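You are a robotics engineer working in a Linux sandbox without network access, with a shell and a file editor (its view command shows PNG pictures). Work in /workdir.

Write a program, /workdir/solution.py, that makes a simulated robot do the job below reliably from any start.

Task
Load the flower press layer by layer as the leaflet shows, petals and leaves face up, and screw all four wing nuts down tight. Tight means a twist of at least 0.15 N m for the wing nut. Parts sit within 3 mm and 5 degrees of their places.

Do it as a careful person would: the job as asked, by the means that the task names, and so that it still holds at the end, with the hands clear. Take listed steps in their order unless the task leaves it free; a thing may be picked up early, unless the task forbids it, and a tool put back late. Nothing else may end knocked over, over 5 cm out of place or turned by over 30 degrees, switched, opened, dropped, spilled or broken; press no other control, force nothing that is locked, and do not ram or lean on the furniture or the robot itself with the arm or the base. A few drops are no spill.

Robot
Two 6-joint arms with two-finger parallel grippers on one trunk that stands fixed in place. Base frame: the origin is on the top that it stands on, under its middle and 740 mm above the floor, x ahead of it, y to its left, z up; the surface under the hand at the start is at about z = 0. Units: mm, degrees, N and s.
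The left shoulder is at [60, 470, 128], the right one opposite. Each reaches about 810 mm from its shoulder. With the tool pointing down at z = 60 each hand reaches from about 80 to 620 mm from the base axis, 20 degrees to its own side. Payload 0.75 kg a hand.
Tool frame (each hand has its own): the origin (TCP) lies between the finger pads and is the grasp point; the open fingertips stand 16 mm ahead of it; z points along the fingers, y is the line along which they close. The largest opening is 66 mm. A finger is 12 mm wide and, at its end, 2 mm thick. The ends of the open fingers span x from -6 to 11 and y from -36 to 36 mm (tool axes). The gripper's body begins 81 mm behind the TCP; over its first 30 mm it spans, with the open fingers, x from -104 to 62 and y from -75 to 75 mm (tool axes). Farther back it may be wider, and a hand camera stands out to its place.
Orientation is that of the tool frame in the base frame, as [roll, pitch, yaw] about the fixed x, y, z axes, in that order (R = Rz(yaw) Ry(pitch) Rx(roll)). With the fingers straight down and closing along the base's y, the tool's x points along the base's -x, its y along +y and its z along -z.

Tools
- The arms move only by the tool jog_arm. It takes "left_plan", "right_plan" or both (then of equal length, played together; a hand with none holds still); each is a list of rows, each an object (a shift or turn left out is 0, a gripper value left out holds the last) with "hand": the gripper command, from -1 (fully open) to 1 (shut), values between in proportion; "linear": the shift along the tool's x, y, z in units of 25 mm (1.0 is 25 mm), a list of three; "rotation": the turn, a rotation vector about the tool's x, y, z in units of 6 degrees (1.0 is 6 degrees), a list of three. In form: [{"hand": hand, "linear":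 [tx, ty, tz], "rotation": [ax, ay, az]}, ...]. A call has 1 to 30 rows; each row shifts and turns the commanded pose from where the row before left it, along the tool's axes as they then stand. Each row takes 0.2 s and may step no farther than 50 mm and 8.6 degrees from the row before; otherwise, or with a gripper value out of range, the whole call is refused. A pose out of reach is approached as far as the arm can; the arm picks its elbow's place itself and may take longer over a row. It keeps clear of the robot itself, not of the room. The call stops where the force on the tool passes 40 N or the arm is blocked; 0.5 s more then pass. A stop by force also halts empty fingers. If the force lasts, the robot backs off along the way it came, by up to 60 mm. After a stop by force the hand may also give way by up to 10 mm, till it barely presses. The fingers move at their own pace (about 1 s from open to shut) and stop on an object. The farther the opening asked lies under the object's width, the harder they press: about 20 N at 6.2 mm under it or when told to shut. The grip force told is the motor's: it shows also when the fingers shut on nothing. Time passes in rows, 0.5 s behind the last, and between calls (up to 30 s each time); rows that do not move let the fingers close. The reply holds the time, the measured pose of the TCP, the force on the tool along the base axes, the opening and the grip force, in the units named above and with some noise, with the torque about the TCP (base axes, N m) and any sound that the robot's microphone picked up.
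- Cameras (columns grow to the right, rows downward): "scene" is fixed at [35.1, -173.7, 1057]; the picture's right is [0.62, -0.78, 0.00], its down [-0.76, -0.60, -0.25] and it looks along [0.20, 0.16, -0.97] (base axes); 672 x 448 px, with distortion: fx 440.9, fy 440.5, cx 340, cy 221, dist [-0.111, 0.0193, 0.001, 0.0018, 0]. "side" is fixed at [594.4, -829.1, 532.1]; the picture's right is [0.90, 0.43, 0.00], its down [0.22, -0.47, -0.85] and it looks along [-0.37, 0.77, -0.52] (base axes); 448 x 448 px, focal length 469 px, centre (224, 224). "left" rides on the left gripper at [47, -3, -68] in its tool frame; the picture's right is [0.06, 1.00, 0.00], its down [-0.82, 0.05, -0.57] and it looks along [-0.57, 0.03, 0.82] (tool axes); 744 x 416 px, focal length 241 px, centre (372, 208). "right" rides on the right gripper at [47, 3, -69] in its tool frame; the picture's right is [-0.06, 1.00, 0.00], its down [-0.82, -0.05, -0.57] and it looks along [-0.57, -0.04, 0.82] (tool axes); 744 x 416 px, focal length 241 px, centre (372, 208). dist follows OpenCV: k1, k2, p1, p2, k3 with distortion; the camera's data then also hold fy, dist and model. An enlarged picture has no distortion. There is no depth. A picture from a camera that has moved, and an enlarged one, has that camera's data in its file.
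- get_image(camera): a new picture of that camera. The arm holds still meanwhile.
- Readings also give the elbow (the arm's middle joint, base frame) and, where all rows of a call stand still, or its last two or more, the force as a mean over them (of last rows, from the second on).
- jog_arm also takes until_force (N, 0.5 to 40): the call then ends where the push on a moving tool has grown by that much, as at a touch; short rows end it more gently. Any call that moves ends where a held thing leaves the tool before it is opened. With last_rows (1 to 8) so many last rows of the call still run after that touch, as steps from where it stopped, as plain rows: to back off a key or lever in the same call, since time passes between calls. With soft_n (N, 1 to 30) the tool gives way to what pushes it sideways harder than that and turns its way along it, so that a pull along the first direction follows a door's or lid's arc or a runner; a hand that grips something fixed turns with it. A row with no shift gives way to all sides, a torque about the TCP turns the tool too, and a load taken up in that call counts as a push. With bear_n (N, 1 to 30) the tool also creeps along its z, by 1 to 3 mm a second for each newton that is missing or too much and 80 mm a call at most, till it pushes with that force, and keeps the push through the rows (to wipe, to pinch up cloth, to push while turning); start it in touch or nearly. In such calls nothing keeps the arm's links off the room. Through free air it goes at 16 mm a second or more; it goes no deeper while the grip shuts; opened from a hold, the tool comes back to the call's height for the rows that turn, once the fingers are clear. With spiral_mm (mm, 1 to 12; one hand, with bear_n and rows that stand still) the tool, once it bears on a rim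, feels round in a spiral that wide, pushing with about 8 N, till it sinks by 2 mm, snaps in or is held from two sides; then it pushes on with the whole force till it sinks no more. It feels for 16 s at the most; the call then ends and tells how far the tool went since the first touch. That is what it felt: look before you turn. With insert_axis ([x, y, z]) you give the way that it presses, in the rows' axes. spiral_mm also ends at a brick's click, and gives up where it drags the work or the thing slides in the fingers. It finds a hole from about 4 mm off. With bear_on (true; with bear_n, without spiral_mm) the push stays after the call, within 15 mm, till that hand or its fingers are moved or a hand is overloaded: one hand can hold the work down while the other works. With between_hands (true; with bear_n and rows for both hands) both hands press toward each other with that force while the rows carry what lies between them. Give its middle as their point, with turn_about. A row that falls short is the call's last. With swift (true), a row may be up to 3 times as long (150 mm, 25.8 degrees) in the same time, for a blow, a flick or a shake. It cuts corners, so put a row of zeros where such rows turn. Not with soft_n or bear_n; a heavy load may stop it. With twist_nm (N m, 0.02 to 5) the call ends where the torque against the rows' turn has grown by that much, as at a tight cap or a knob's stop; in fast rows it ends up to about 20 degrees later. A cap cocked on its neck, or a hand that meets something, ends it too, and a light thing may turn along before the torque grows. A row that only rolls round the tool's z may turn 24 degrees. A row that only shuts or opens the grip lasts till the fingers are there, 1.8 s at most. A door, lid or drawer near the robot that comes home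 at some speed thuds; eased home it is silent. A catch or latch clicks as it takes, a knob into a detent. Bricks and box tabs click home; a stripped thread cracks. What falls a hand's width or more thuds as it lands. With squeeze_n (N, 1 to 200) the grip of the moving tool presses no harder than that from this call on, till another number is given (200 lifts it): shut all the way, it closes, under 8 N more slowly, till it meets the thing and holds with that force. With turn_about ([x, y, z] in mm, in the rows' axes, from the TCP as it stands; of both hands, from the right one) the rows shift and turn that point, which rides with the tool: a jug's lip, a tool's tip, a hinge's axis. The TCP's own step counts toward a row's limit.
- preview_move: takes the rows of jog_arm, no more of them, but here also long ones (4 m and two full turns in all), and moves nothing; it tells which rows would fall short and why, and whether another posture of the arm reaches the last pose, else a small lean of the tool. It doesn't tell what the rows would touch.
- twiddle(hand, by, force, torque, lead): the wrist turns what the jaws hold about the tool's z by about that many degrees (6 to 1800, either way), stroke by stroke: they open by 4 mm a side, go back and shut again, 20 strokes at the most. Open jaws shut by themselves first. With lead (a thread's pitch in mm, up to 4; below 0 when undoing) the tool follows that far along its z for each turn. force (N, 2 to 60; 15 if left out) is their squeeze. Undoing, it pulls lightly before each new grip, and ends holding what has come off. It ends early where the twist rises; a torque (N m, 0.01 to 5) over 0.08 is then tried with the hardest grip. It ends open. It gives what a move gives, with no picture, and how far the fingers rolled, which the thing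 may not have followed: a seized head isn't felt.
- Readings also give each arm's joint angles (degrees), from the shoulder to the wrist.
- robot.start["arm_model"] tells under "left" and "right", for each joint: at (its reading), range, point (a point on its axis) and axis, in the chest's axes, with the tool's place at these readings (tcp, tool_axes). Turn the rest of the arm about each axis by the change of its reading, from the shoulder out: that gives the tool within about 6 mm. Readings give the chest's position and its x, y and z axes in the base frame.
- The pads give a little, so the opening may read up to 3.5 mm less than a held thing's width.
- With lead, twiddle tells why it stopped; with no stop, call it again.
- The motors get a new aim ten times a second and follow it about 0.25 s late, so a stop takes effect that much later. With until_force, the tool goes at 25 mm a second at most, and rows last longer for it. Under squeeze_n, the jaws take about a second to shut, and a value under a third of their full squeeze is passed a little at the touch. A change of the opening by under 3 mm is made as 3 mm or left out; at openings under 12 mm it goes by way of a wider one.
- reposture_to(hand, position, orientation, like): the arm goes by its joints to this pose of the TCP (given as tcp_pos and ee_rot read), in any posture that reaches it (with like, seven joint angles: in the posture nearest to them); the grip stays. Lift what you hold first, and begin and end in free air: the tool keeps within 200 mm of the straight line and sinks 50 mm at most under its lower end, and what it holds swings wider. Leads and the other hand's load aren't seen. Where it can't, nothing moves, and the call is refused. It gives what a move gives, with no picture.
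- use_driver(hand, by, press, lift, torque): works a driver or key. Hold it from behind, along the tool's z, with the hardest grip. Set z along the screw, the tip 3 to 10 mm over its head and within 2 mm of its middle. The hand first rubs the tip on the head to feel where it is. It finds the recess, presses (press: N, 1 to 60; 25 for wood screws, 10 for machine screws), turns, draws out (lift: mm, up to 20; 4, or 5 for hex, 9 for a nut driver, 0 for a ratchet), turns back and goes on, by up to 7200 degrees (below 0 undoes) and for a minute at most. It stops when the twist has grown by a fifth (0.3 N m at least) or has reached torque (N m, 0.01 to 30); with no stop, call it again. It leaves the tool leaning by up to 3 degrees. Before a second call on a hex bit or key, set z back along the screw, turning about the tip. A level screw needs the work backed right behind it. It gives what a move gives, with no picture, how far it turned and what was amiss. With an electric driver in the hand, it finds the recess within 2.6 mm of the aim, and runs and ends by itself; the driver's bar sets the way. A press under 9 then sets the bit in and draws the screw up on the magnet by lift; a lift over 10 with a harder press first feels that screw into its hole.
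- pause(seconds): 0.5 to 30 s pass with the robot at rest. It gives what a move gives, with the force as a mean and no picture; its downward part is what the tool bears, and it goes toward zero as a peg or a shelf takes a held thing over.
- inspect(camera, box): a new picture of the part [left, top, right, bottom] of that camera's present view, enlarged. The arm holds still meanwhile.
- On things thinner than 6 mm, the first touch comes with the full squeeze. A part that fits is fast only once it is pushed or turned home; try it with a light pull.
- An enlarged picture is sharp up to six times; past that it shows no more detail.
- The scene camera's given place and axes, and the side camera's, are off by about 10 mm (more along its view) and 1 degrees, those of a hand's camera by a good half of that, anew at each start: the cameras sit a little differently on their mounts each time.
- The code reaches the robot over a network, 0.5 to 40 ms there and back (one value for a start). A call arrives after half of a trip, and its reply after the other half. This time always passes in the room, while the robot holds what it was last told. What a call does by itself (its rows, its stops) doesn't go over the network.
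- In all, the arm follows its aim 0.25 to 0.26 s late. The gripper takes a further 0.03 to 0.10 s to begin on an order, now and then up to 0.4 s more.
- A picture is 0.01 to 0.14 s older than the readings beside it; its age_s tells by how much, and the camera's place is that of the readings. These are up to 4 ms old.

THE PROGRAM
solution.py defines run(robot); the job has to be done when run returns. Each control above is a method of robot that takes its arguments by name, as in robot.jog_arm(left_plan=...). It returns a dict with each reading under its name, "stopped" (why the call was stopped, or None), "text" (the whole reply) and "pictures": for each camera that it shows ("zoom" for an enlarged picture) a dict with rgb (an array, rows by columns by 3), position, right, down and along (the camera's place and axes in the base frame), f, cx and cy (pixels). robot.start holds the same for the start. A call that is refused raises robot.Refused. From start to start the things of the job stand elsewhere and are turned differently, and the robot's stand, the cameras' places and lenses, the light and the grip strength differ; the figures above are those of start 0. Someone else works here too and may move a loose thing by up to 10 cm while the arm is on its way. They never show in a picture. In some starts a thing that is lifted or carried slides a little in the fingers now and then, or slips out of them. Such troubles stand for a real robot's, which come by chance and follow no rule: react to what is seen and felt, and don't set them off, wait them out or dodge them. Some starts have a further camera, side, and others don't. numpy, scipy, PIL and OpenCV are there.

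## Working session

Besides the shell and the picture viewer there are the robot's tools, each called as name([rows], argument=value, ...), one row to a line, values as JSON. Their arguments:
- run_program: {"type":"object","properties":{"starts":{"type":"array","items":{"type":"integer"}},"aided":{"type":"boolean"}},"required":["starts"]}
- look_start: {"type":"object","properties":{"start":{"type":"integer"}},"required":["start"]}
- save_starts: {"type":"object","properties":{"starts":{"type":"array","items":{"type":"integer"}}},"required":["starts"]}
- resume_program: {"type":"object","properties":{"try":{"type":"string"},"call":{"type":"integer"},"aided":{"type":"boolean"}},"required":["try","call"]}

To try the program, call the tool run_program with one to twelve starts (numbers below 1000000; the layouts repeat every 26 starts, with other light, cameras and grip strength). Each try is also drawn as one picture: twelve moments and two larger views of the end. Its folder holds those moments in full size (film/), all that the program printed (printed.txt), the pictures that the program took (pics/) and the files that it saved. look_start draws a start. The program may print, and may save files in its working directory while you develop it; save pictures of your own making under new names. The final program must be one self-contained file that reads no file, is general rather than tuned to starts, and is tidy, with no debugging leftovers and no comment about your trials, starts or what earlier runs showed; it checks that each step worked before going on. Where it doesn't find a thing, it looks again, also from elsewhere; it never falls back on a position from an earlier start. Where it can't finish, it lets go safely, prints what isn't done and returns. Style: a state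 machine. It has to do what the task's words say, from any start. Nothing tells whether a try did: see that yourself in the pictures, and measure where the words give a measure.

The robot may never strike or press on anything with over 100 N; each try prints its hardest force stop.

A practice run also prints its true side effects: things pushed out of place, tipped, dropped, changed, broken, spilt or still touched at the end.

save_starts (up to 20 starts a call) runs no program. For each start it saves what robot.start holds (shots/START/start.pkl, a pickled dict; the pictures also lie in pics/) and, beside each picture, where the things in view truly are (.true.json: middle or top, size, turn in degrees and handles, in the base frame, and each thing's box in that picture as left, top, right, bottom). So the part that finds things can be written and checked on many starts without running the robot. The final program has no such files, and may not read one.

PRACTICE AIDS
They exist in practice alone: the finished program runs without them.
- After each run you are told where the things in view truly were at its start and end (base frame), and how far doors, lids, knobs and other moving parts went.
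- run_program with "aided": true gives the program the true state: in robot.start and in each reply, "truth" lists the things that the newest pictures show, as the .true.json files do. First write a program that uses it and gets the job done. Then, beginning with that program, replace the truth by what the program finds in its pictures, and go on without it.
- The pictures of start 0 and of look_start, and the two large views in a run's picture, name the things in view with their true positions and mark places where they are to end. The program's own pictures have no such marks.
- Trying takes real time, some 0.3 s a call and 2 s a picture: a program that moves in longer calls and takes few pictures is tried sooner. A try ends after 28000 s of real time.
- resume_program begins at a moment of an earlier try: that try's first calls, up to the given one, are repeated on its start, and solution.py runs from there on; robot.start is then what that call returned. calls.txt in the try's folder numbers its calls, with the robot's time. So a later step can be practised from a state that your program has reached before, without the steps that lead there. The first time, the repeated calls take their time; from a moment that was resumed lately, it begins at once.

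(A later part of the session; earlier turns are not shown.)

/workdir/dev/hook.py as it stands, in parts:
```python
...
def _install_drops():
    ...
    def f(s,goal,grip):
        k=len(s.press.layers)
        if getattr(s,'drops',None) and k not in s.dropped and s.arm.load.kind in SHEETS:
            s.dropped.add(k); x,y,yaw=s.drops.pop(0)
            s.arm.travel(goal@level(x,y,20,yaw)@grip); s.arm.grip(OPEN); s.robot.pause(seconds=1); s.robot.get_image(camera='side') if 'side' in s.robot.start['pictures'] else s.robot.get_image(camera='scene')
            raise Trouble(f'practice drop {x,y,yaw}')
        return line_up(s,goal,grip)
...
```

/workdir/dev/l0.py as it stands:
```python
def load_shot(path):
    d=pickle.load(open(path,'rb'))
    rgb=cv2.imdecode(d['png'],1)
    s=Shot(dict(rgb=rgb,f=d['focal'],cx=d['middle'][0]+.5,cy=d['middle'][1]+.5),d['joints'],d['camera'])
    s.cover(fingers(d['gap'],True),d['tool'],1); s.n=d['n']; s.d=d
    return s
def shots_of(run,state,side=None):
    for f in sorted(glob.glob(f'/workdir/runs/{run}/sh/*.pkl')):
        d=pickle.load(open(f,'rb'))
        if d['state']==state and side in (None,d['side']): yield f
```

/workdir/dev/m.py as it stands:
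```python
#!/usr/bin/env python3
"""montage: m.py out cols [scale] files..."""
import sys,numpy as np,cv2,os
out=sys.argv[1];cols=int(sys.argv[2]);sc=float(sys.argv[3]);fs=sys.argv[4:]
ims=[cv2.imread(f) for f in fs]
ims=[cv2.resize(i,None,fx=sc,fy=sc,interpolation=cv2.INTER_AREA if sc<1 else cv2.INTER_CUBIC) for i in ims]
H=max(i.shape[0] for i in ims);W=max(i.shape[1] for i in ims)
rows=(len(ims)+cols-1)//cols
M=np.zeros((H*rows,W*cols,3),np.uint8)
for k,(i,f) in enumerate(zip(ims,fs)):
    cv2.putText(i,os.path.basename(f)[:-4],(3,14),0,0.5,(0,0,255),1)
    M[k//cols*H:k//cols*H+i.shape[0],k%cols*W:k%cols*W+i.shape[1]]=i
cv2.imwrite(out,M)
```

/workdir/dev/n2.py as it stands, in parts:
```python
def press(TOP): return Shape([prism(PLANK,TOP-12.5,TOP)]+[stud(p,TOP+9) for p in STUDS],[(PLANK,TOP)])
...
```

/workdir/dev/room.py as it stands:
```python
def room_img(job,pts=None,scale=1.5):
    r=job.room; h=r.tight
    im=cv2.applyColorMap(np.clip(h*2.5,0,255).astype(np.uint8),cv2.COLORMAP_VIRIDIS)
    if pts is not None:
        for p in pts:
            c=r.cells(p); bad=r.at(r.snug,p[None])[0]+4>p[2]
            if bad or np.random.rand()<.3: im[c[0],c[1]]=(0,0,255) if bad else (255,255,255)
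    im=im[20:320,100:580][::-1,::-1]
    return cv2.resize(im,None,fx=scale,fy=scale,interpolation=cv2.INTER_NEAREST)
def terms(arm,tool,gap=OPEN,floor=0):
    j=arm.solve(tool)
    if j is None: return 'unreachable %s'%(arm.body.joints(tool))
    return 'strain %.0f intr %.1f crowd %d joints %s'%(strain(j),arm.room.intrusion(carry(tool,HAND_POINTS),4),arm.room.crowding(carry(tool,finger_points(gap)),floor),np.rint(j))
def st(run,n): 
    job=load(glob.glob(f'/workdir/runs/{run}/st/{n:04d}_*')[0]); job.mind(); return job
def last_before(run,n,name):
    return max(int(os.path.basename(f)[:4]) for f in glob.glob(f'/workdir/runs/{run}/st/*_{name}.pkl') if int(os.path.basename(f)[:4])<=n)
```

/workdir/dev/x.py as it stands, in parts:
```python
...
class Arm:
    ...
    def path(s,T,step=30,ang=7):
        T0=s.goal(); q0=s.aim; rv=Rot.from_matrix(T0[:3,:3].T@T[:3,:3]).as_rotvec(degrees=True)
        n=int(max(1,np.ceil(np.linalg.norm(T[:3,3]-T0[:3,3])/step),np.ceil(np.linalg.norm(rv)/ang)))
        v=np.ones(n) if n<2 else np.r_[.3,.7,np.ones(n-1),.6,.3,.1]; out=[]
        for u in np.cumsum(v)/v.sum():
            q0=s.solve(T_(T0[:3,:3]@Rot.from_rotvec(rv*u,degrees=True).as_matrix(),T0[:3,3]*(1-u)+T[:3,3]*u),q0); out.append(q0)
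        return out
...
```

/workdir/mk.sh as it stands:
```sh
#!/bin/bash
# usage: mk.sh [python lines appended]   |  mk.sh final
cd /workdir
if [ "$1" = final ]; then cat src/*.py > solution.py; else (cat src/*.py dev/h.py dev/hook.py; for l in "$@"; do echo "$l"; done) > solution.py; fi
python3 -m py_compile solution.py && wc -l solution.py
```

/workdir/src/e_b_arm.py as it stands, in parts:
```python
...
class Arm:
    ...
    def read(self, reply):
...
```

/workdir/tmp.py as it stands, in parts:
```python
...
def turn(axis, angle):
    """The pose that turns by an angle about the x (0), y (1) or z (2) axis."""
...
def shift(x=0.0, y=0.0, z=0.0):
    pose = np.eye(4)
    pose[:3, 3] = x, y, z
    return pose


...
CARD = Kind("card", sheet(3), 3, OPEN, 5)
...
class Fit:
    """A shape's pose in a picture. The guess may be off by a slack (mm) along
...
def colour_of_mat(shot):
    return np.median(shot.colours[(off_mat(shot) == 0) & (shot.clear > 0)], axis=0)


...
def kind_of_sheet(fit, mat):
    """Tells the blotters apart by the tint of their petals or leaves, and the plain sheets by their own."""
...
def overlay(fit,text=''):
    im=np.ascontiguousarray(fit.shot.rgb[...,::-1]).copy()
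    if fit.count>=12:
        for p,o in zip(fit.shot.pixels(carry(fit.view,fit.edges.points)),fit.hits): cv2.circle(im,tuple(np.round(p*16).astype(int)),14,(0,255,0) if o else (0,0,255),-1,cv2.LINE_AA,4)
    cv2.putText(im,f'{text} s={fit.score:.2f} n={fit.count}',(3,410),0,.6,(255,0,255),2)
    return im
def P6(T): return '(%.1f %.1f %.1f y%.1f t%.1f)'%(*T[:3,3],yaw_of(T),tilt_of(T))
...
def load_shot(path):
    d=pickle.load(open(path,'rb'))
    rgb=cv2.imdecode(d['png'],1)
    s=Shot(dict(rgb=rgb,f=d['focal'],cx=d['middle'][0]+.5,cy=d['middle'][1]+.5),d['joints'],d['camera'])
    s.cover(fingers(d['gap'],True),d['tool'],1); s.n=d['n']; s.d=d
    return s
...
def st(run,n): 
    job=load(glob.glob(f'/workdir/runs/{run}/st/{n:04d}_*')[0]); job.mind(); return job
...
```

resume_program(try="059_start215", call=183, aided=true)

```text
start 215: the program ran to its end; ended at 680 s after 259 calls; force stops 0; side effects: none; picture: runs/060_start215/film.png
truly, at the start (base frame, mm): press base middle [127.0, -61.0, 37.0], turned 102.0 degrees; press card middle [252.0, 125.0, 18.0], turned 2.0 degrees; blotter middle [422.0, 225.0, 17.0], turned 2.0 degrees; press card middle [246.0, 215.0, 18.0], turned 4.0 degrees; blotter middle [411.0, 405.0, 17.0], turned 5.0 degrees; press card middle [240.0, 304.0, 18.0], turned 5.0 degrees; blotter middle [427.0, 136.0, 17.0], turned 5.0 degrees; press card middle [235.0, 394.0, 18.0], turned 2.0 degrees; press pad middle [416.0, 315.0, 19.0], turned 4.0 degrees; top board middle [435.0, -305.0, 19.0], turned -127.0 degrees; collar middle [270.0, -387.0, 5.0], turned 34.0 degrees; collar middle [265.0, -440.0, 5.0], turned -133.0 degrees; collar middle [305.0, -120.0, 5.0], turned 145.0 degrees; collar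 middle [455.0, -117.0, 5.0], turned 174.0 degrees; wing nut middle [151.0, -217.0, 7.0], turned 41.0 degrees; wing nut middle [233.0, -246.0, 7.0], turned 21.0 degrees
truly, at the end (base frame, mm): press base middle [180.0, -75.0, 37.0], turned 66.0 degrees; press card middle [180.0, -74.0, 24.0], turned 65.0 degrees; blotter middle [268.0, -110.0, 6.0], turned 57.0 degrees; press card middle [246.0, 215.0, 18.0], turned 4.0 degrees; blotter middle [411.0, 405.0, 17.0], turned 5.0 degrees; press card middle [241.0, 304.0, 18.0], turned 5.0 degrees; blotter middle [427.0, 136.0, 17.0], turned 5.0 degrees; press card middle [235.0, 394.0, 18.0], turned 2.0 degrees; press pad middle [416.0, 315.0, 19.0], turned 4.0 degrees; top board middle [435.0, -305.0, 19.0], turned -127.0 degrees; collar middle [270.0, -387.0, 5.0], turned 34.0 degrees; collar middle [265.0, -440.0, 5.0], turned -133.0 degrees; collar middle [306.0, -121.0, 5.0], turned 145.0 degrees; collar middle [455.0, -117.0, 5.0], turned 174.0 degrees; wing nut middle [151.0, -217.0, 7.0], turned 41.0 degrees; wing nut middle [233.0, -246.0, 7.0], turned 21.0 degrees
[206] LAY_LAYER: practice drop (0, 65, 0)
[302] LAY_LAYER: practice drop (0, -50, 0)
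[330] LAY_LAYER: no pink blotter is to be seen
[442] TURN_OVER: there is no room for the hand
stop at RECOVER 442 680.4
calls 442 time 680.4
```

```bash
cd /workdir; grep -E '==|!!|^\[.*parts' runs/060_start215/trace.txt | cut -c1-420; ls runs/060_start215/pics | grep side; python3 dev/m.py v/a.jpg 2 1.3 $(ls runs/060_start215/pics/*side.png | tail -2)
```

```text
[183 305s] == LAY_LAYER left L0 C0 N0 (189.2 -59.2 0.0 y-126.2 t0.0)
[206 332s] !! TROUBLE practice drop (0, 65, 0)
[206 332s] == RECOVER left L0 C0 N0 (189.2 -59.2 0.0 y-126.2 t0.0)
[213 346s] == FIND_PRESS left L0 C0 N0 (189.2 -59.2 0.0 y-126.2 t0.0)
[225 368s] == SURVEY left L0 C0 N0 (189.7 -59.1 0.0 y-126.0 t0.0)
[239 397s] parts card(243.8 216.3 16.7 y3.4 t0.3) card(137.4 -16.5 13.5 y53.3 t20.7) white blotter(423.5 136.0 18.2 y5.0 t0.1) pink blotter(418.9 225.7 17.2 y2.0 t0.3) green blotter(408.8 404.9 16.8 y5.0 t0.5) pad(414.6 315.3 17.4 y3.5 t0.2) card(233.5 395.0 17.3 y2.0 t0.1) card(239.0 305.4 17.7 y5.1 t0.1)
[239 397s] == SIGHT_PRESS left L0 C0 N0 (189.7 -59.1 0.0 y-126.0 t0.0)
[242 404s] == LAY_LAYER left L0 C0 N0 (189.0 -59.2 -0.2 y-126.3 t0.0)
[272 443s] == SIGHT_PRESS left L0 C0 N0 (189.0 -59.2 -0.2 y-126.3 t0.0)
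[276 446s] == LAY_LAYER left L1 C0 N0 (189.0 -59.1 0.2 y-126.2 t0.0)
[302 479s] !! TROUBLE practice drop (0, -50, 0)
[302 479s] == RECOVER left L1 C0 N0 (189.0 -59.1 0.2 y-126.2 t0.0)
[309 493s] == FIND_PRESS left L1 C0 N0 (189.0 -59.1 0.2 y-126.2 t0.0)
[313 499s] == SURVEY left L1 C0 N0 (189.3 -57.9 0.0 y-126.3 t0.0)
[327 529s] parts card(243.8 215.9 16.7 y3.4 t0.2) white blotter(422.7 136.5 18.0 y5.0 t0.1) green blotter(408.7 404.6 16.7 y5.0 t0.5) pad(414.5 315.0 17.1 y3.6 t0.1) card(233.5 395.1 17.5 y2.0 t0.1) card(238.9 305.5 17.9 y5.1 t0.2)
[327 529s] == SIGHT_PRESS left L1 C0 N0 (189.3 -57.9 0.0 y-126.3 t0.0)
[330 535s] == LAY_LAYER left L1 C0 N0 (188.8 -59.3 0.1 y-126.3 t0.0)
[330 535s] !! TROUBLE no pink blotter is to be seen
[330 535s] == RECOVER left L1 C0 N0 (188.8 -59.3 0.1 y-126.3 t0.0)
[332 538s] == FIND_PRESS left L1 C0 N0 (188.8 -59.3 0.1 y-126.3 t0.0)
[337 547s] == SURVEY left L1 C0 N0 (189.2 -58.4 0.0 y-126.2 t0.0)
[351 577s] parts card(244.1 215.9 16.4 y3.4 t0.2) upturned blotter(265.1 -108.6 5.5 y56.9 t8.5) white blotter(423.3 136.2 18.5 y5.0 t0.1) green blotter(408.5 404.9 16.4 y4.9 t0.2) pad(414.4 315.5 16.9 y3.5 t0.1) card(232.7 394.8 17.2 y2.0 t0.1) card(238.1 305.5 17.8 y5.1 t0.2)
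[351 577s] == MOVE_PRESS left L1 C0 N0 (189.2 -58.4 0.0 y-126.2 t0.0)
[374 609s] == FIND_PRESS right L1 C0 N0 (212.2 -50.5 0.3 y-123.4 t0.0)
[388 624s] == MOVE_PRESS right L1 C0 N0 (211.8 -51.4 0.0 y-123.5 t0.0)
[407 644s] == FIND_PRESS right L1 C0 N0 (191.6 -65.6 0.3 y-122.7 t0.0)
[411 649s] == MOVE_PRESS right L1 C0 N0 (189.9 -63.6 0.0 y-121.6 t0.0)
[431 669s] == FIND_PRESS right L1 C0 N0 (180.0 -77.5 0.1 y-117.0 t0.0)
[435 674s] == MOVE_PRESS right L1 C0 N0 (177.1 -75.0 0.0 y-114.3 t0.0)
[442 680s] == TURN_OVER left L1 C0 N0 (177.1 -75.0 0.0 y-114.3 t0.0)
[442 680s] !! TROUBLE there is no room for the hand
[442 680s] == RECOVER left L1 C0 N0 (177.1 -75.0 0.0 y-114.3 t0.0)ls: cannot access 'runs/060_start215/pics/*side.png': No such file or directory
Traceback (most recent call last):
  File "/workdir/dev/m.py", line 7, in <module>
    H=max(i.shape[0] for i in ims);W=max(i.shape[1] for i in ims)
ValueError: max() iterable argument is empty
```

View /workdir/runs/060_start215/film.png

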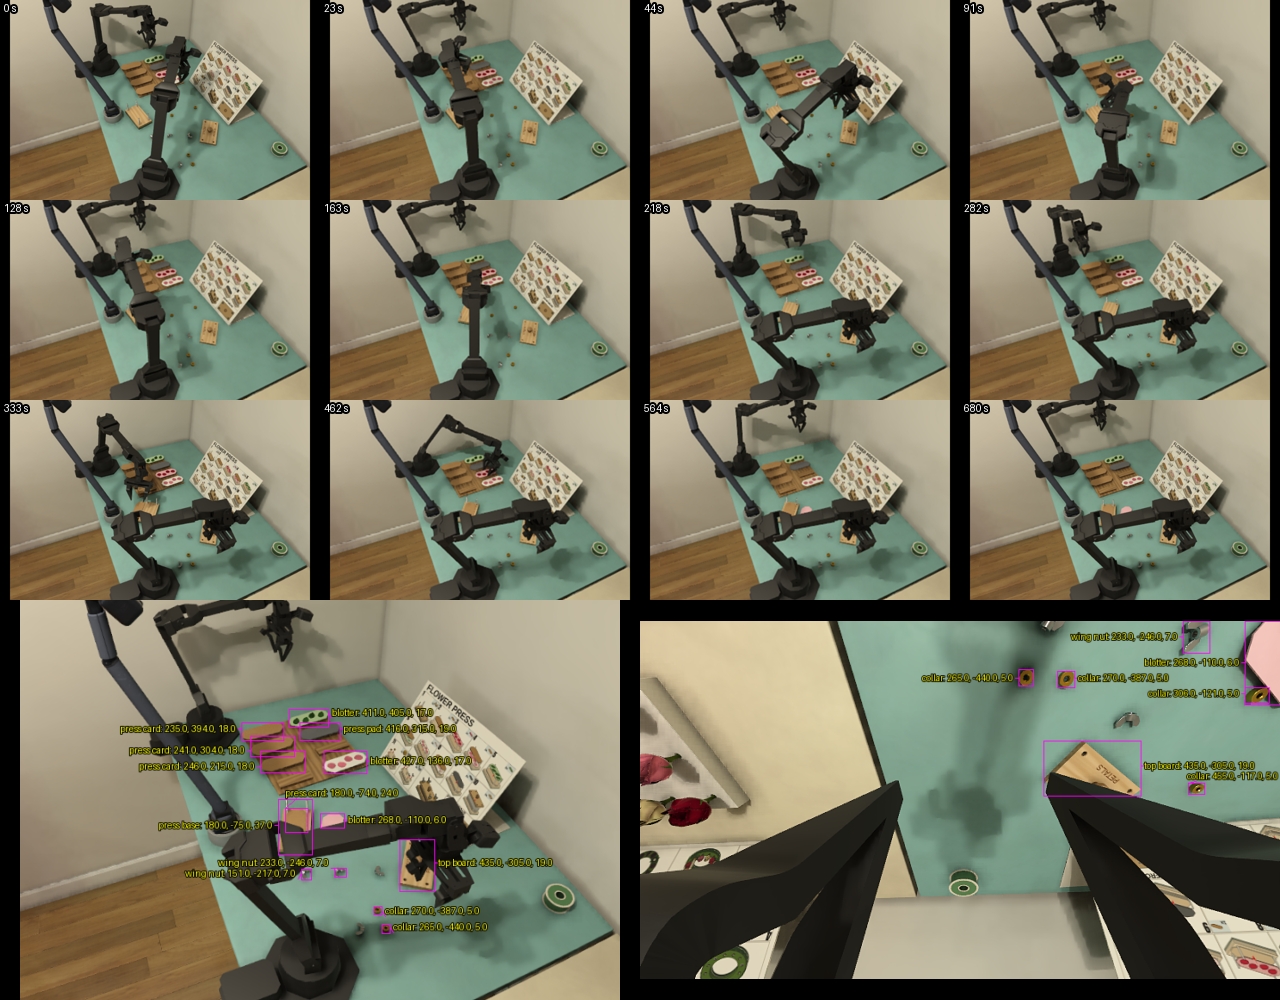

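```bash
cd /workdir && sed -i "s/; s.robot.get_image(camera='side') if 'side' in s.robot.start\['pictures'\] else s.robot.get_image(camera='scene')/; s.robot.get_image(camera='side')/" dev/hook.py && ./mk.sh 'STOP_AT=lambda j: j.setbacks>3 or len(j.press.layers)>7' 'RESUME="/workdir/runs/059_start215/st/0183_LAY_LAYER.pkl"' 'FIX=lambda j: SHEET_DROPS(j,[(0,7,0),(0,50,0),(0,35,0),(8,0,0),(0,20,4),(20,15,0),(0,12,0),(0,28,0)])'
```

```text
2358 solution.py
```

resume_program(try="059_start215", call=183, aided=true)

```text
start 215: the program ran to its end; ended at 1154 s after 586 calls; force stops 0; side effects: none; picture: runs/061_start215/film.png
truly, at the start (base frame, mm): press base middle [127.0, -61.0, 37.0], turned 102.0 degrees; press card middle [252.0, 125.0, 18.0], turned 2.0 degrees; blotter middle [422.0, 225.0, 17.0], turned 2.0 degrees; press card middle [246.0, 215.0, 18.0], turned 4.0 degrees; blotter middle [411.0, 405.0, 17.0], turned 5.0 degrees; press card middle [240.0, 304.0, 18.0], turned 5.0 degrees; blotter middle [427.0, 136.0, 17.0], turned 5.0 degrees; press card middle [235.0, 394.0, 18.0], turned 2.0 degrees; press pad middle [416.0, 315.0, 19.0], turned 4.0 degrees; top board middle [435.0, -305.0, 19.0], turned -127.0 degrees; collar middle [270.0, -387.0, 5.0], turned 34.0 degrees; collar middle [265.0, -440.0, 5.0], turned -133.0 degrees; collar middle [305.0, -120.0, 5.0], turned 145.0 degrees; collar middle [455.0, -117.0, 5.0], turned 174.0 degrees; wing nut middle [151.0, -217.0, 7.0], turned 41.0 degrees; wing nut middle [233.0, -246.0, 7.0], turned 21.0 degrees
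truly, at the end (base frame, mm): press base middle [285.0, -98.0, 37.0], turned 73.0 degrees; press card middle [284.0, -97.0, 23.0], turned 73.0 degrees; blotter middle [285.0, -98.0, 26.0], turned -107.0 degrees; press card middle [285.0, -97.0, 28.0], turned 73.0 degrees; blotter middle [288.0, -89.0, 56.0], turned 73.0 degrees; press card middle [240.0, 304.0, 18.0], turned 5.0 degrees; blotter middle [427.0, 136.0, 17.0], turned 5.0 degrees; press card middle [235.0, 394.0, 18.0], turned 2.0 degrees; press pad middle [416.0, 315.0, 19.0], turned 4.0 degrees; top board middle [435.0, -305.0, 19.0], turned -127.0 degrees; collar middle [270.0, -387.0, 5.0], turned 34.0 degrees; collar middle [265.0, -440.0, 5.0], turned -133.0 degrees; collar middle [390.0, -177.0, 5.0], turned 144.0 degrees; collar middle [455.0, -117.0, 5.0], turned 174.0 degrees; wing nut middle [151.0, -217.0, 7.0], turned 41.0 degrees; wing nut middle [233.0, -246.0, 7.0], turned 21.0 degrees
[206] LAY_LAYER: practice drop (0, 7, 0)
[257] LAY_LAYER: practice drop (0, 50, 0)
[384] LAY_LAYER: the pink blotter is not where it was
[475] LAY_LAYER: practice drop (0, 35, 0)
[631] LAY_LAYER: practice drop (8, 0, 0)
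[689] FIND_PRESS: the press is not to be seen
[738] LAY_LAYER: no green blotter is to be seen
[769] LAY_LAYER: no green blotter is to be seen
stop at RECOVER 769 1154.1
calls 769 time 1154.1
```

```bash
cd /workdir; grep -E '==|!!|^\[.*parts' runs/061_start215/trace.txt | grep -vE 'RECOVER' | cut -c1-200; ls runs/061_start215/pics | grep -E 'side|scene'; ls runs/061_start215/pics | tail -5;  ls runs/061_start215/ov | awk -F_ '$1>630' | tr '\n' ' '
```

```text
[183 305s] == LAY_LAYER left L0 C0 N0 (189.2 -59.2 0.0 y-126.2 t0.0)
[206 332s] !! TROUBLE practice drop (0, 7, 0)
[213 345s] == FIND_PRESS left L0 C0 N0 (189.2 -59.2 0.0 y-126.2 t0.0)
[217 351s] == SURVEY left L0 C0 N0 (189.7 -58.1 0.0 y-126.2 t0.0)
[231 380s] parts card(244.3 216.1 16.8 y3.4 t0.2) card(241.6 311.9 5.5 y4.5 t4.2) white blotter(423.0 136.3 18.1 y5.0 t0.1) pink blotter(418.5 226.0 17.0 y2.0 t0.3) green blotter(408.7 404.6 17.0 y5.1
[231 380s] == SIGHT_PRESS left L0 C0 N0 (189.7 -58.1 0.0 y-126.2 t0.0)
[234 386s] == LAY_LAYER left L1 C0 N0 (188.9 -59.3 -0.2 y-126.3 t0.0)
[257 416s] !! TROUBLE practice drop (0, 50, 0)
[264 430s] == FIND_PRESS left L1 C0 N0 (188.9 -59.3 -0.2 y-126.3 t0.0)
[276 451s] == SURVEY left L1 C0 N0 (190.0 -59.1 0.0 y-126.1 t0.0)
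[290 480s] parts card(243.9 216.2 16.7 y3.5 t0.3) pink blotter(142.4 -15.1 11.9 y53.6 t22.5) card(240.9 311.3 6.0 y4.6 t4.3) white blotter(423.2 136.3 18.1 y5.0 t0.1) green blotter(408.5 404.6 17.1 y5
[290 480s] == MOVE_PRESS left L1 C0 N0 (190.0 -59.1 0.0 y-126.1 t0.0)
[323 520s] == MOVE_PRESS right L1 C0 N0 (190.0 -59.1 0.0 y-126.1 t0.0)
[347 546s] == FIND_PRESS right L1 C0 N0 (244.4 -64.8 0.5 y-85.5 t0.0)
[351 550s] == MOVE_PRESS right L1 C0 N0 (251.2 -70.2 0.0 y-92.7 t0.0)
[371 571s] == FIND_PRESS right L1 C0 N0 (238.5 -65.9 0.6 y-106.3 t0.0)
[377 581s] == SIGHT_PRESS left L1 C0 N0 (237.2 -65.2 0.0 y-105.3 t0.0)
[381 587s] == LAY_LAYER left L1 C0 N0 (236.3 -66.3 0.1 y-105.6 t0.0)
[384 590s] !! TROUBLE the pink blotter is not where it was
[386 592s] == FIND_PRESS left L1 C0 N0 (236.3 -66.3 0.1 y-105.6 t0.0)
[389 598s] == SURVEY left L1 C0 N0 (237.1 -65.6 0.0 y-105.6 t0.0)
[403 628s] parts card(243.8 216.2 16.6 y3.4 t0.2) pink blotter(140.6 -13.0 -0.8 y56.6 t0.2) white blotter(423.3 136.7 18.6 y5.0 t0.1) green blotter(408.8 405.0 16.5 y4.9 t0.2) pad(414.7 315.6 16.8 y3.
[404 628s] == SIGHT_PRESS left L1 C0 N0 (237.1 -65.6 0.0 y-105.6 t0.0)
[408 634s] == LAY_LAYER left L1 C0 N0 (236.2 -66.1 0.0 y-105.7 t0.0)
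[447 702s] == SIGHT_PRESS left L1 C0 N0 (236.2 -66.1 0.0 y-105.7 t0.0)
[451 705s] == LAY_LAYER left L2 C0 N0 (236.4 -66.4 -0.0 y-105.6 t0.0)
[475 736s] !! TROUBLE practice drop (0, 35, 0)
[482 751s] == FIND_PRESS left L2 C0 N0 (236.4 -66.4 -0.0 y-105.6 t0.0)
[486 756s] == SURVEY left L2 C0 N0 (237.3 -65.4 0.0 y-105.5 t0.0)
[500 784s] parts card(238.4 306.4 16.4 y5.0 t0.2) card(167.9 -38.4 0.5 y72.9 t0.4) white blotter(423.4 136.3 18.1 y4.9 t0.1) green blotter(408.9 404.6 17.0 y5.0 t0.4) pad(414.8 315.0 17.6 y3.7 t0.1) c
[500 784s] == MOVE_PRESS left L2 C0 N0 (237.3 -65.4 0.0 y-105.5 t0.0)
[526 822s] == FIND_PRESS right L2 C0 N0 (267.6 -73.2 0.8 y-128.7 t0.0)
[530 826s] == MOVE_PRESS right L2 C0 N0 (266.6 -71.4 0.0 y-129.3 t0.0)
[550 848s] == FIND_PRESS right L2 C0 N0 (285.4 -97.9 0.7 y-109.7 t0.0)
[554 852s] == MOVE_PRESS right L2 C0 N0 (282.7 -97.6 0.0 y-107.3 t0.0)
[562 858s] == SIGHT_PRESS left L2 C0 N0 (282.7 -97.6 0.0 y-107.3 t0.0)
[566 864s] == LAY_LAYER left L2 C0 N0 (281.5 -97.8 0.2 y-107.5 t0.0)
[602 912s] == SIGHT_PRESS left L2 C0 N0 (281.5 -97.8 0.2 y-107.5 t0.0)
[606 915s] == LAY_LAYER left L3 C0 N0 (281.6 -98.0 0.2 y-107.6 t0.0)
[631 951s] !! TROUBLE practice drop (8, 0, 0)
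[639 968s] == FIND_PRESS left L3 C0 N0 (281.6 -98.0 0.2 y-107.6 t0.0)
[689 1017s] !! TROUBLE the press is not to be seen
[690 1018s] == FIND_PRESS right L3 C0 N0 (281.6 -98.0 0.2 y-107.6 t0.0)
[694 1021s] == SURVEY right L3 C0 N0 (281.9 -97.5 0.0 y-107.3 t0.0)
[720 1050s] parts top board(433.0 -304.6 0.2 y53.0 t0.0) wing nut(215.1 -424.6 7.0 y-122.0 t93.8) wing nut(227.5 -236.3 6.8 y21.4 t88.2) collar(263.9 -439.5 -0.1 y-0.0 t0.1) collar(268.8 -386.5 0.0 y0
[721 1055s] == SURVEY left L3 C0 N0 (281.9 -97.5 0.0 y-107.3 t0.0)
[735 1085s] parts white blotter(422.6 136.5 18.4 y5.0 t0.1) pad(414.2 315.3 17.2 y3.6 t0.1) card(232.9 394.6 17.0 y2.0 t0.1) card(238.2 305.7 17.8 y5.1 t0.2)
[735 1085s] == SIGHT_PRESS left L3 C0 N0 (281.9 -97.5 0.0 y-107.3 t0.0)
[738 1092s] == LAY_LAYER left L3 C0 N0 (281.5 -98.2 0.2 y-107.4 t0.0)
[738 1092s] !! TROUBLE no green blotter is to be seen
[740 1094s] == FIND_PRESS left L3 C0 N0 (281.5 -98.2 0.2 y-107.4 t0.0)
[752 1119s] == SURVEY left L3 C0 N0 (282.4 -96.7 0.0 y-107.3 t0.0)
[766 1147s] parts card(238.9 306.1 16.5 y4.9 t0.2) card(233.5 396.1 16.6 y1.9 t0.3) white blotter(423.8 137.0 18.3 y5.1 t0.3) pad(415.6 317.3 15.8 y3.2 t0.4)
[766 1147s] == SIGHT_PRESS left L3 C0 N0 (282.4 -96.7 0.0 y-107.3 t0.0)
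[769 1154s] == LAY_LAYER left L3 C0 N0 (281.3 -97.9 -0.2 y-107.4 t0.0)
[769 1154s] !! TROUBLE no green blotter is to be seen
240_side.json
240_side.png
295_side.json
295_side.png
524_side.json
524_side.png
685_side.json
685_side.png
823_zoom.png
825_zoom.json
825_zoom.png
826_zoom.json
826_zoom.png
0643_press.jpg 0644_press.jpg 0645_press.jpg 0649_press.jpg 0650_press.jpg 0651_press.jpg 0654_press.jpg 0655_press.jpg 0656_press.jpg 0659_press.jpg 0660_press.jpg 0661_press.jpg 0664_press.jpg 0665_press.jpg 0666_press.jpg 0669_press.jpg 0670_press.jpg 0671_press.jpg 0674_press.jpg 0675_press.jpg 0676_press.jpg 0679_press.jpg 0680_press.jpg 0681_press.jpg 0684_press.jpg 0687_press.jpg 0688_press.jpg 0689_press.jpg 0693_press.jpg 0694_press.jpg 0696_top_board.jpg 0697_wing_nut.jpg 0698_wing_nut.jpg 0699_collar.jpg 0700_collar.jpg 0701_wing_nut.jpg 0702_collar.jpg 0703_collar.jpg 0718_wing_nut.jpg 0723_card.jpg 0725_card.jpg 0727_card.jpg 0729_card.jpg 0731_card.jpg 0733_card.jpg 0735_card.jpg 0737_green_blotter.jpg 0738_press.jpg 0744_press.jpg 0745_press.jpg 0746_press.jpg 0750_press.jpg 0751_press.jpg 0754_card.jpg 0756_card.jpg 0758_card.jpg 0760_card.jpg 0762_card.jpg 0764_card.jpg 0766_card.jpg 0768_green_blotter.jpg 0769_press.jpg 
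```

```bash
cd /workdir && R=runs/061_start215; python3 dev/m.py v/a.jpg 3 0.8 $R/pics/240_side.png $R/pics/295_side.png $R/pics/685_side.png $R/ov/0643_press.jpg $R/ov/0694_press.jpg $R/ov/0737_green_blotter.jpg $R/ov/0738_press.jpg $R/ov/0745_press.jpg $R/ov/0751_press.jpg
```

```text
(no output)
```

View /workdir/v/a.jpg

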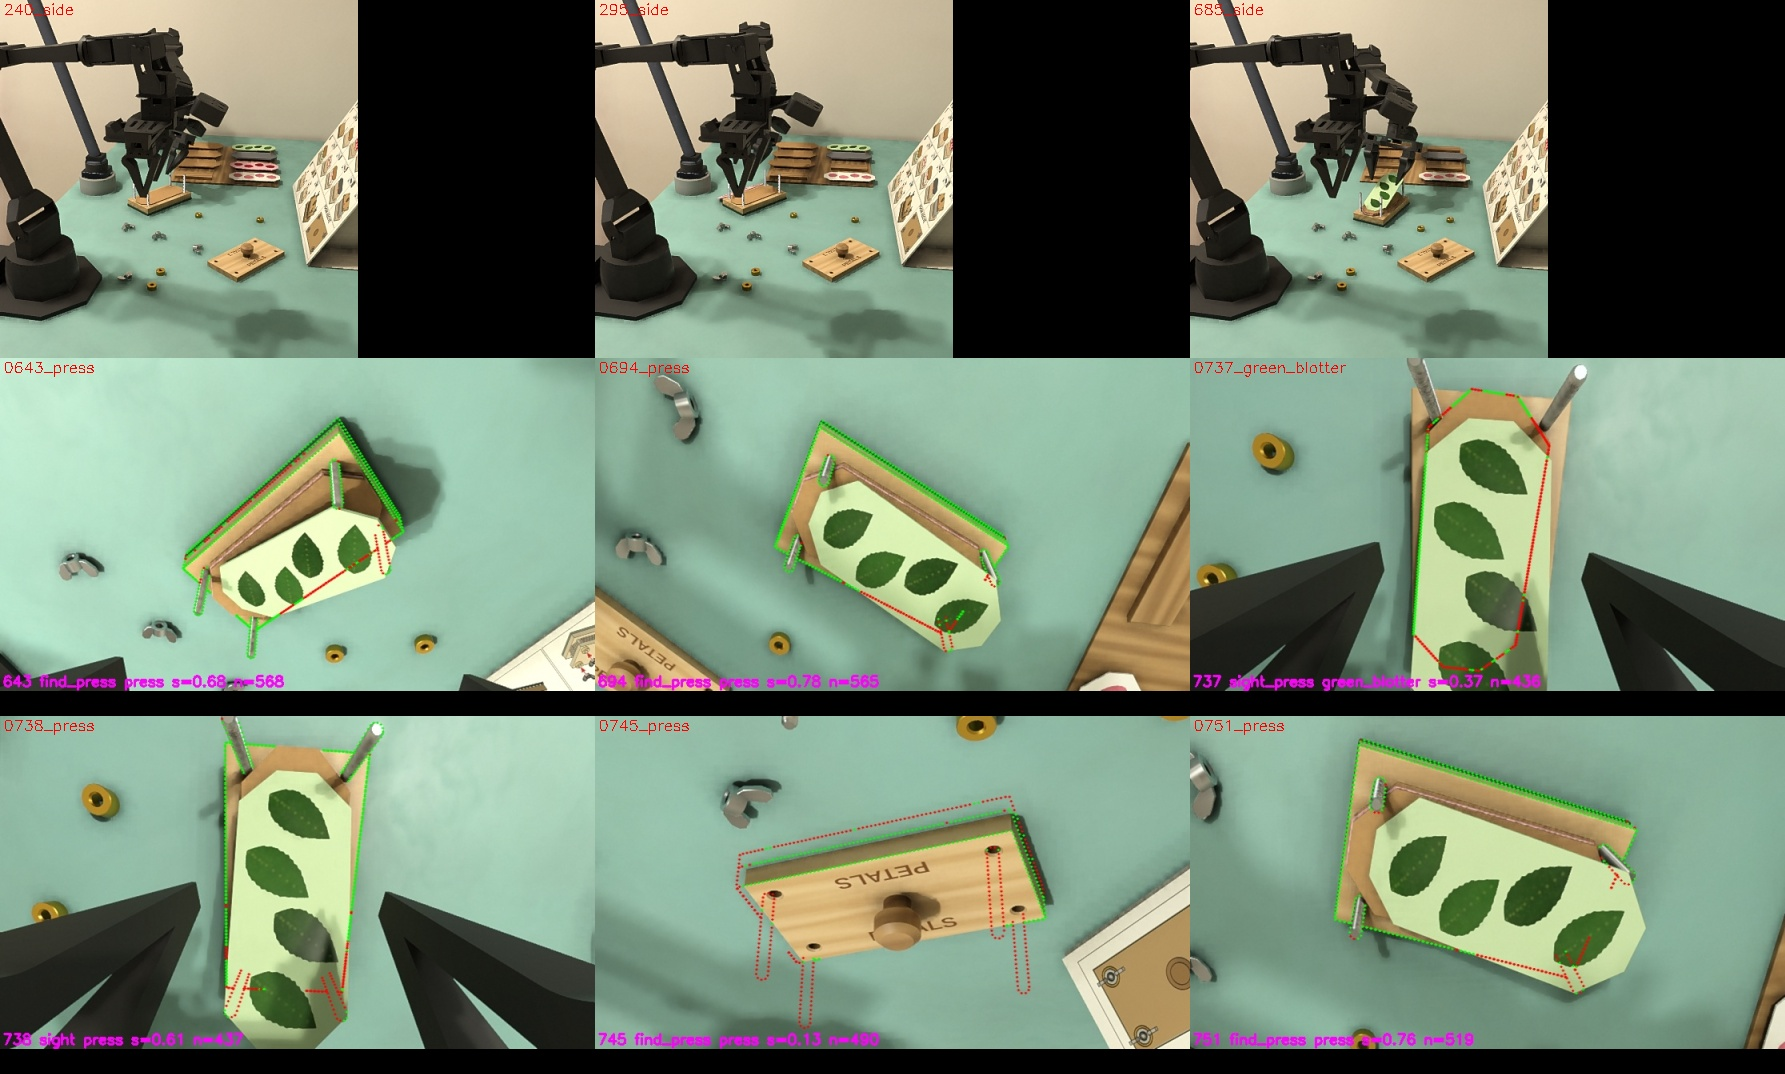

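```bash
cd /workdir && cat >> dev/hook.py <<'E'
def NEXT_OF(items):
    p='/workdir/counter.txt'; k=int(open(p).read()); open(p,'w').write(str(k+1)); return items[k]
E
echo 0 > counter.txt; ./mk.sh 'STOP_AT=lambda j: j.state is State.SURVEY or j.setbacks>1' 'RESUME="/workdir/runs/059_start215/st/0183_LAY_LAYER.pkl"' 'FIX=lambda j: SHEET_DROPS(j,[NEXT_OF([(0,13,0),(0,20,0),(0,27,0),(3.5,3,0),(12,14,0),(0,5,6)])])'
```

```text
2360 solution.py
```

resume_program(try="059_start215", call=183)

```text
start 215: the program ran to its end; ended at 351 s after 34 calls; force stops 0; side effects: none; picture: runs/062_start215/film.png
truly, at the start (base frame, mm): press base middle [127.0, -61.0, 37.0], turned 102.0 degrees; press card middle [252.0, 125.0, 18.0], turned 2.0 degrees; blotter middle [422.0, 225.0, 17.0], turned 2.0 degrees; press card middle [246.0, 215.0, 18.0], turned 4.0 degrees; blotter middle [411.0, 405.0, 17.0], turned 5.0 degrees; press card middle [240.0, 304.0, 18.0], turned 5.0 degrees; blotter middle [427.0, 136.0, 17.0], turned 5.0 degrees; press card middle [235.0, 394.0, 18.0], turned 2.0 degrees; press pad middle [416.0, 315.0, 19.0], turned 4.0 degrees; top board middle [435.0, -305.0, 19.0], turned -127.0 degrees; collar middle [270.0, -387.0, 5.0], turned 34.0 degrees; collar middle [265.0, -440.0, 5.0], turned -133.0 degrees; collar middle [305.0, -120.0, 5.0], turned 145.0 degrees; collar middle [455.0, -117.0, 5.0], turned 174.0 degrees; wing nut middle [151.0, -217.0, 7.0], turned 41.0 degrees; wing nut middle [233.0, -246.0, 7.0], turned 21.0 degrees
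truly, at the end (base frame, mm): press base middle [192.0, -60.0, 37.0], turned 54.0 degrees; press card middle [192.0, -58.0, 24.0], turned 52.0 degrees; blotter middle [422.0, 225.0, 17.0], turned 2.0 degrees; press card middle [246.0, 215.0, 18.0], turned 4.0 degrees; blotter middle [411.0, 405.0, 17.0], turned 5.0 degrees; press card middle [240.0, 304.0, 18.0], turned 5.0 degrees; blotter middle [427.0, 136.0, 17.0], turned 5.0 degrees; press card middle [235.0, 394.0, 18.0], turned 2.0 degrees; press pad middle [416.0, 315.0, 19.0], turned 4.0 degrees; top board middle [435.0, -305.0, 19.0], turned -127.0 degrees; collar middle [270.0, -387.0, 5.0], turned 34.0 degrees; collar middle [265.0, -440.0, 5.0], turned -133.0 degrees; collar middle [305.0, -120.0, 5.0], turned 145.0 degrees; collar middle [455.0, -117.0, 5.0], turned 174.0 degrees; wing nut middle [151.0, -217.0, 7.0], turned 41.0 degrees; wing nut middle [233.0, -246.0, 7.0], turned 21.0 degrees
[206] LAY_LAYER: practice drop (0, 13, 0)
stop at SURVEY 217 350.9
calls 217 time 350.9
```

resume_program(try="059_start215", call=183)

```text
start 215: the program ran to its end; ended at 352 s after 35 calls; force stops 0; side effects: none; picture: runs/063_start215/film.png
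truly, at the start (base frame, mm): press base middle [127.0, -61.0, 37.0], turned 102.0 degrees; press card middle [252.0, 125.0, 18.0], turned 2.0 degrees; blotter middle [422.0, 225.0, 17.0], turned 2.0 degrees; press card middle [246.0, 215.0, 18.0], turned 4.0 degrees; blotter middle [411.0, 405.0, 17.0], turned 5.0 degrees; press card middle [240.0, 304.0, 18.0], turned 5.0 degrees; blotter middle [427.0, 136.0, 17.0], turned 5.0 degrees; press card middle [235.0, 394.0, 18.0], turned 2.0 degrees; press pad middle [416.0, 315.0, 19.0], turned 4.0 degrees; top board middle [435.0, -305.0, 19.0], turned -127.0 degrees; collar middle [270.0, -387.0, 5.0], turned 34.0 degrees; collar middle [265.0, -440.0, 5.0], turned -133.0 degrees; collar middle [305.0, -120.0, 5.0], turned 145.0 degrees; collar middle [455.0, -117.0, 5.0], turned 174.0 degrees; wing nut middle [151.0, -217.0, 7.0], turned 41.0 degrees; wing nut middle [233.0, -246.0, 7.0], turned 21.0 degrees
truly, at the end (base frame, mm): press base middle [192.0, -60.0, 37.0], turned 54.0 degrees; press card middle [194.0, -59.0, 24.0], turned 55.0 degrees; blotter middle [422.0, 225.0, 17.0], turned 2.0 degrees; press card middle [246.0, 215.0, 18.0], turned 4.0 degrees; blotter middle [411.0, 405.0, 17.0], turned 5.0 degrees; press card middle [240.0, 304.0, 18.0], turned 5.0 degrees; blotter middle [427.0, 136.0, 17.0], turned 5.0 degrees; press card middle [235.0, 394.0, 18.0], turned 2.0 degrees; press pad middle [416.0, 315.0, 19.0], turned 4.0 degrees; top board middle [435.0, -305.0, 19.0], turned -127.0 degrees; collar middle [270.0, -387.0, 5.0], turned 34.0 degrees; collar middle [265.0, -440.0, 5.0], turned -133.0 degrees; collar middle [305.0, -120.0, 5.0], turned 145.0 degrees; collar middle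 [455.0, -117.0, 5.0], turned 174.0 degrees; wing nut middle [151.0, -217.0, 7.0], turned 41.0 degrees; wing nut middle [233.0, -246.0, 7.0], turned 21.0 degrees
[207] LAY_LAYER: practice drop (0, 20, 0)
stop at SURVEY 218 351.4
calls 218 time 351.4
```

resume_program(try="059_start215", call=183)

```text
start 215: the program ran to its end; ended at 394 s after 80 calls; force stops 0; side effects: none; picture: runs/064_start215/film.png
truly, at the start (base frame, mm): press base middle [127.0, -61.0, 37.0], turned 102.0 degrees; press card middle [252.0, 125.0, 18.0], turned 2.0 degrees; blotter middle [422.0, 225.0, 17.0], turned 2.0 degrees; press card middle [246.0, 215.0, 18.0], turned 4.0 degrees; blotter middle [411.0, 405.0, 17.0], turned 5.0 degrees; press card middle [240.0, 304.0, 18.0], turned 5.0 degrees; blotter middle [427.0, 136.0, 17.0], turned 5.0 degrees; press card middle [235.0, 394.0, 18.0], turned 2.0 degrees; press pad middle [416.0, 315.0, 19.0], turned 4.0 degrees; top board middle [435.0, -305.0, 19.0], turned -127.0 degrees; collar middle [270.0, -387.0, 5.0], turned 34.0 degrees; collar middle [265.0, -440.0, 5.0], turned -133.0 degrees; collar middle [305.0, -120.0, 5.0], turned 145.0 degrees; collar middle [455.0, -117.0, 5.0], turned 174.0 degrees; wing nut middle [151.0, -217.0, 7.0], turned 41.0 degrees; wing nut middle [233.0, -246.0, 7.0], turned 21.0 degrees
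truly, at the end (base frame, mm): press base middle [192.0, -60.0, 37.0], turned 54.0 degrees; press card middle [172.0, -42.0, 75.0], turned 54.0 degrees; blotter middle [422.0, 225.0, 17.0], turned 2.0 degrees; press card middle [246.0, 215.0, 18.0], turned 4.0 degrees; blotter middle [411.0, 405.0, 17.0], turned 5.0 degrees; press card middle [240.0, 304.0, 18.0], turned 5.0 degrees; blotter middle [427.0, 136.0, 17.0], turned 5.0 degrees; press card middle [235.0, 394.0, 18.0], turned 2.0 degrees; press pad middle [416.0, 315.0, 19.0], turned 4.0 degrees; top board middle [435.0, -305.0, 19.0], turned -127.0 degrees; collar middle [270.0, -387.0, 5.0], turned 34.0 degrees; collar middle [265.0, -440.0, 5.0], turned -133.0 degrees; collar middle [305.0, -120.0, 5.0], turned 145.0 degrees; collar middle [455.0, -117.0, 5.0], turned 174.0 degrees; wing nut middle [151.0, -217.0, 7.0], turned 41.0 degrees; wing nut middle [233.0, -246.0, 7.0], turned 21.0 degrees
[206] LAY_LAYER: practice drop (0, 27, 0)
[263] FIND_PRESS: the press is not to be seen
stop at RECOVER 263 392.9
calls 263 time 392.9
```

resume_program(try="059_start215", call=183)

```text
start 215: the program ran to its end; ended at 351 s after 34 calls; force stops 0; side effects: none; picture: runs/065_start215/film.png
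truly, at the start (base frame, mm): press base middle [127.0, -61.0, 37.0], turned 102.0 degrees; press card middle [252.0, 125.0, 18.0], turned 2.0 degrees; blotter middle [422.0, 225.0, 17.0], turned 2.0 degrees; press card middle [246.0, 215.0, 18.0], turned 4.0 degrees; blotter middle [411.0, 405.0, 17.0], turned 5.0 degrees; press card middle [240.0, 304.0, 18.0], turned 5.0 degrees; blotter middle [427.0, 136.0, 17.0], turned 5.0 degrees; press card middle [235.0, 394.0, 18.0], turned 2.0 degrees; press pad middle [416.0, 315.0, 19.0], turned 4.0 degrees; top board middle [435.0, -305.0, 19.0], turned -127.0 degrees; collar middle [270.0, -387.0, 5.0], turned 34.0 degrees; collar middle [265.0, -440.0, 5.0], turned -133.0 degrees; collar middle [305.0, -120.0, 5.0], turned 145.0 degrees; collar middle [455.0, -117.0, 5.0], turned 174.0 degrees; wing nut middle [151.0, -217.0, 7.0], turned 41.0 degrees; wing nut middle [233.0, -246.0, 7.0], turned 21.0 degrees
truly, at the end (base frame, mm): press base middle [192.0, -60.0, 37.0], turned 54.0 degrees; press card middle [192.0, -59.0, 24.0], turned 51.0 degrees; blotter middle [422.0, 225.0, 17.0], turned 2.0 degrees; press card middle [246.0, 215.0, 18.0], turned 4.0 degrees; blotter middle [411.0, 405.0, 17.0], turned 5.0 degrees; press card middle [240.0, 304.0, 18.0], turned 5.0 degrees; blotter middle [427.0, 136.0, 17.0], turned 5.0 degrees; press card middle [235.0, 394.0, 18.0], turned 2.0 degrees; press pad middle [416.0, 315.0, 19.0], turned 4.0 degrees; top board middle [435.0, -305.0, 19.0], turned -127.0 degrees; collar middle [270.0, -387.0, 5.0], turned 34.0 degrees; collar middle [265.0, -440.0, 5.0], turned -133.0 degrees; collar middle [305.0, -120.0, 5.0], turned 145.0 degrees; collar middle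 [455.0, -117.0, 5.0], turned 174.0 degrees; wing nut middle [151.0, -217.0, 7.0], turned 41.0 degrees; wing nut middle [233.0, -246.0, 7.0], turned 21.0 degrees
[206] LAY_LAYER: practice drop (3.5, 3, 0)
stop at SURVEY 217 350.6
calls 217 time 350.6
```

resume_program(try="059_start215", call=183)

```text
start 215: the program ran to its end; ended at 351 s after 34 calls; force stops 0; side effects: none; picture: runs/066_start215/film.png
truly, at the start (base frame, mm): press base middle [127.0, -61.0, 37.0], turned 102.0 degrees; press card middle [252.0, 125.0, 18.0], turned 2.0 degrees; blotter middle [422.0, 225.0, 17.0], turned 2.0 degrees; press card middle [246.0, 215.0, 18.0], turned 4.0 degrees; blotter middle [411.0, 405.0, 17.0], turned 5.0 degrees; press card middle [240.0, 304.0, 18.0], turned 5.0 degrees; blotter middle [427.0, 136.0, 17.0], turned 5.0 degrees; press card middle [235.0, 394.0, 18.0], turned 2.0 degrees; press pad middle [416.0, 315.0, 19.0], turned 4.0 degrees; top board middle [435.0, -305.0, 19.0], turned -127.0 degrees; collar middle [270.0, -387.0, 5.0], turned 34.0 degrees; collar middle [265.0, -440.0, 5.0], turned -133.0 degrees; collar middle [305.0, -120.0, 5.0], turned 145.0 degrees; collar middle [455.0, -117.0, 5.0], turned 174.0 degrees; wing nut middle [151.0, -217.0, 7.0], turned 41.0 degrees; wing nut middle [233.0, -246.0, 7.0], turned 21.0 degrees
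truly, at the end (base frame, mm): press base middle [192.0, -60.0, 37.0], turned 54.0 degrees; press card middle [189.0, -42.0, 40.0], turned 38.0 degrees; blotter middle [422.0, 225.0, 17.0], turned 2.0 degrees; press card middle [246.0, 215.0, 18.0], turned 4.0 degrees; blotter middle [411.0, 405.0, 17.0], turned 5.0 degrees; press card middle [240.0, 304.0, 18.0], turned 5.0 degrees; blotter middle [427.0, 136.0, 17.0], turned 5.0 degrees; press card middle [235.0, 394.0, 18.0], turned 2.0 degrees; press pad middle [416.0, 315.0, 19.0], turned 4.0 degrees; top board middle [435.0, -305.0, 19.0], turned -127.0 degrees; collar middle [270.0, -387.0, 5.0], turned 34.0 degrees; collar middle [265.0, -440.0, 5.0], turned -133.0 degrees; collar middle [305.0, -120.0, 5.0], turned 145.0 degrees; collar middle [455.0, -117.0, 5.0], turned 174.0 degrees; wing nut middle [151.0, -217.0, 7.0], turned 41.0 degrees; wing nut middle [233.0, -246.0, 7.0], turned 21.0 degrees
[206] LAY_LAYER: practice drop (12, 14, 0)
stop at SURVEY 217 351.0
calls 217 time 351.0
```

```bash
cd /workdir && cat > dev/t2.py <<'E'
def fit_askew_sheet(shot, press):
    def attempt(pitch, roll):
        guess = press.pose @ shift(z=press.top + 1.1*abs(pitch) + abs(roll) / 2) @ turn(1, pitch) @ turn(0, roll)
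        fit = Fit(shot, CARD.shape, guess, 22, 18, (10, 10, 10, 10))
        return Fit(shot, CARD.shape, fit.pose, 4, 3, (6, 6, 6, 6))
    return [(p,r,attempt(p,r)) for p in (-20,0,20) for r in (-30,0,30)]
ims=[]
for run,n0,ns in (('061_start215',735,(643,694,751)),('066_start215',217,(217,)),('064_start215',213,(217,222,227))):
    job=st(run,n0)
    for n in ns:
        f=f'runs/{run}/sh/{n:04d}.pkl'
        if not os.path.exists(f): print('no',f, sorted(os.listdir(f'runs/{run}/sh'))[-30:]); continue
        s=load_shot(f); t=time.time(); r=fit_askew_sheet(s,job.press)
        print(run,n,time.time()-t,[(p,q,round(f.score,2)) for p,q,f in r])
        b=max((f for p,q,f in r),key=lambda f:f.score); k=kind_of_sheet(b,colour_of_mat(s)); print('   ',P6(b.pose),k and k.name)
        ims.append(overlay(b,str(n)))
while len(ims)%3: ims.append(ims[0]*0)
cv2.imwrite('v/a.jpg',cv2.resize(np.vstack([np.hstack(ims[i:i+3]) for i in range(0,len(ims),3)]),None,fx=.75,fy=.75))
E
cat solution.py dev/l0.py dev/room.py dev/t2.py > tmp.py && python3 tmp.py
```

```text
061_start215 643 0.4955747127532959 [(-20, -30, np.float64(0.35)), (-20, 0, np.float64(0.32)), (-20, 30, np.float64(0.27)), (0, -30, np.float64(0.46)), (0, 0, np.float64(0.54)), (0, 30, np.float64(0.49)), (20, -30, np.float64(0.48)), (20, 0, np.float64(0.75)), (20, 30, np.float64(0.53))]
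    (285.9 -88.1 53.0 y-107.6 t19.6) green blotter
061_start215 694 0.49786829948425293 [(-20, -30, np.float64(0.36)), (-20, 0, np.float64(0.39)), (-20, 30, np.float64(0.39)), (0, -30, np.float64(0.57)), (0, 0, np.float64(0.42)), (0, 30, np.float64(0.52)), (20, -30, np.float64(0.44)), (20, 0, np.float64(0.55)), (20, 30, np.float64(0.49))]
    (269.1 -95.0 47.4 y-106.8 t30.5) None
061_start215 751 0.6357414722442627 [(-20, -30, np.float64(0.36)), (-20, 0, np.float64(0.33)), (-20, 30, np.float64(0.4)), (0, -30, np.float64(0.37)), (0, 0, np.float64(0.39)), (0, 30, np.float64(0.36)), (20, -30, np.float64(0.24)), (20, 0, np.float64(0.98)), (20, 30, np.float64(0.63))]
    (285.7 -87.6 54.2 y-107.3 t20.1) green blotter
066_start215 217 0.44829392433166504 [(-20, -30, np.float64(0.39)), (-20, 0, np.float64(0.4)), (-20, 30, np.float64(0.37)), (0, -30, np.float64(0.94)), (0, 0, np.float64(0.4)), (0, 30, np.float64(0.38)), (20, -30, np.float64(0.52)), (20, 0, np.float64(0.42)), (20, 30, np.float64(0.36))]
    (186.1 -39.8 38.9 y-142.6 t33.5) card
064_start215 217 0.44703030586242676 [(-20, -30, np.float64(0.44)), (-20, 0, np.float64(0.77)), (-20, 30, np.float64(0.45)), (0, -30, np.float64(0.36)), (0, 0, np.float64(0.38)), (0, 30, np.float64(0.43)), (20, -30, np.float64(0.42)), (20, 0, np.float64(0.89)), (20, 30, np.float64(0.86))]
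    (168.9 -40.9 72.2 y-126.5 t1.7) card
064_start215 222 0.2998790740966797 [(-20, -30, np.float64(0.59)), (-20, 0, np.float64(0.53)), (-20, 30, np.float64(0.4)), (0, -30, np.float64(0.47)), (0, 0, np.float64(0.53)), (0, 30, np.float64(0.48)), (20, -30, np.float64(0.56)), (20, 0, np.float64(0.55)), (20, 30, np.float64(0.63))]
    (196.6 -89.3 59.5 y-127.8 t39.8) card
064_start215 227 0.2941749095916748 [(-20, -30, np.float64(0.33)), (-20, 0, np.float64(0.98)), (-20, 30, np.float64(0.98)), (0, -30, np.float64(0.29)), (0, 0, np.float64(0.48)), (0, 30, np.float64(0.42)), (20, -30, np.float64(0.61)), (20, 0, np.float64(0.98)), (20, 30, np.float64(0.52))]
    (169.4 -41.7 74.0 y-126.0 t0.5) card
```

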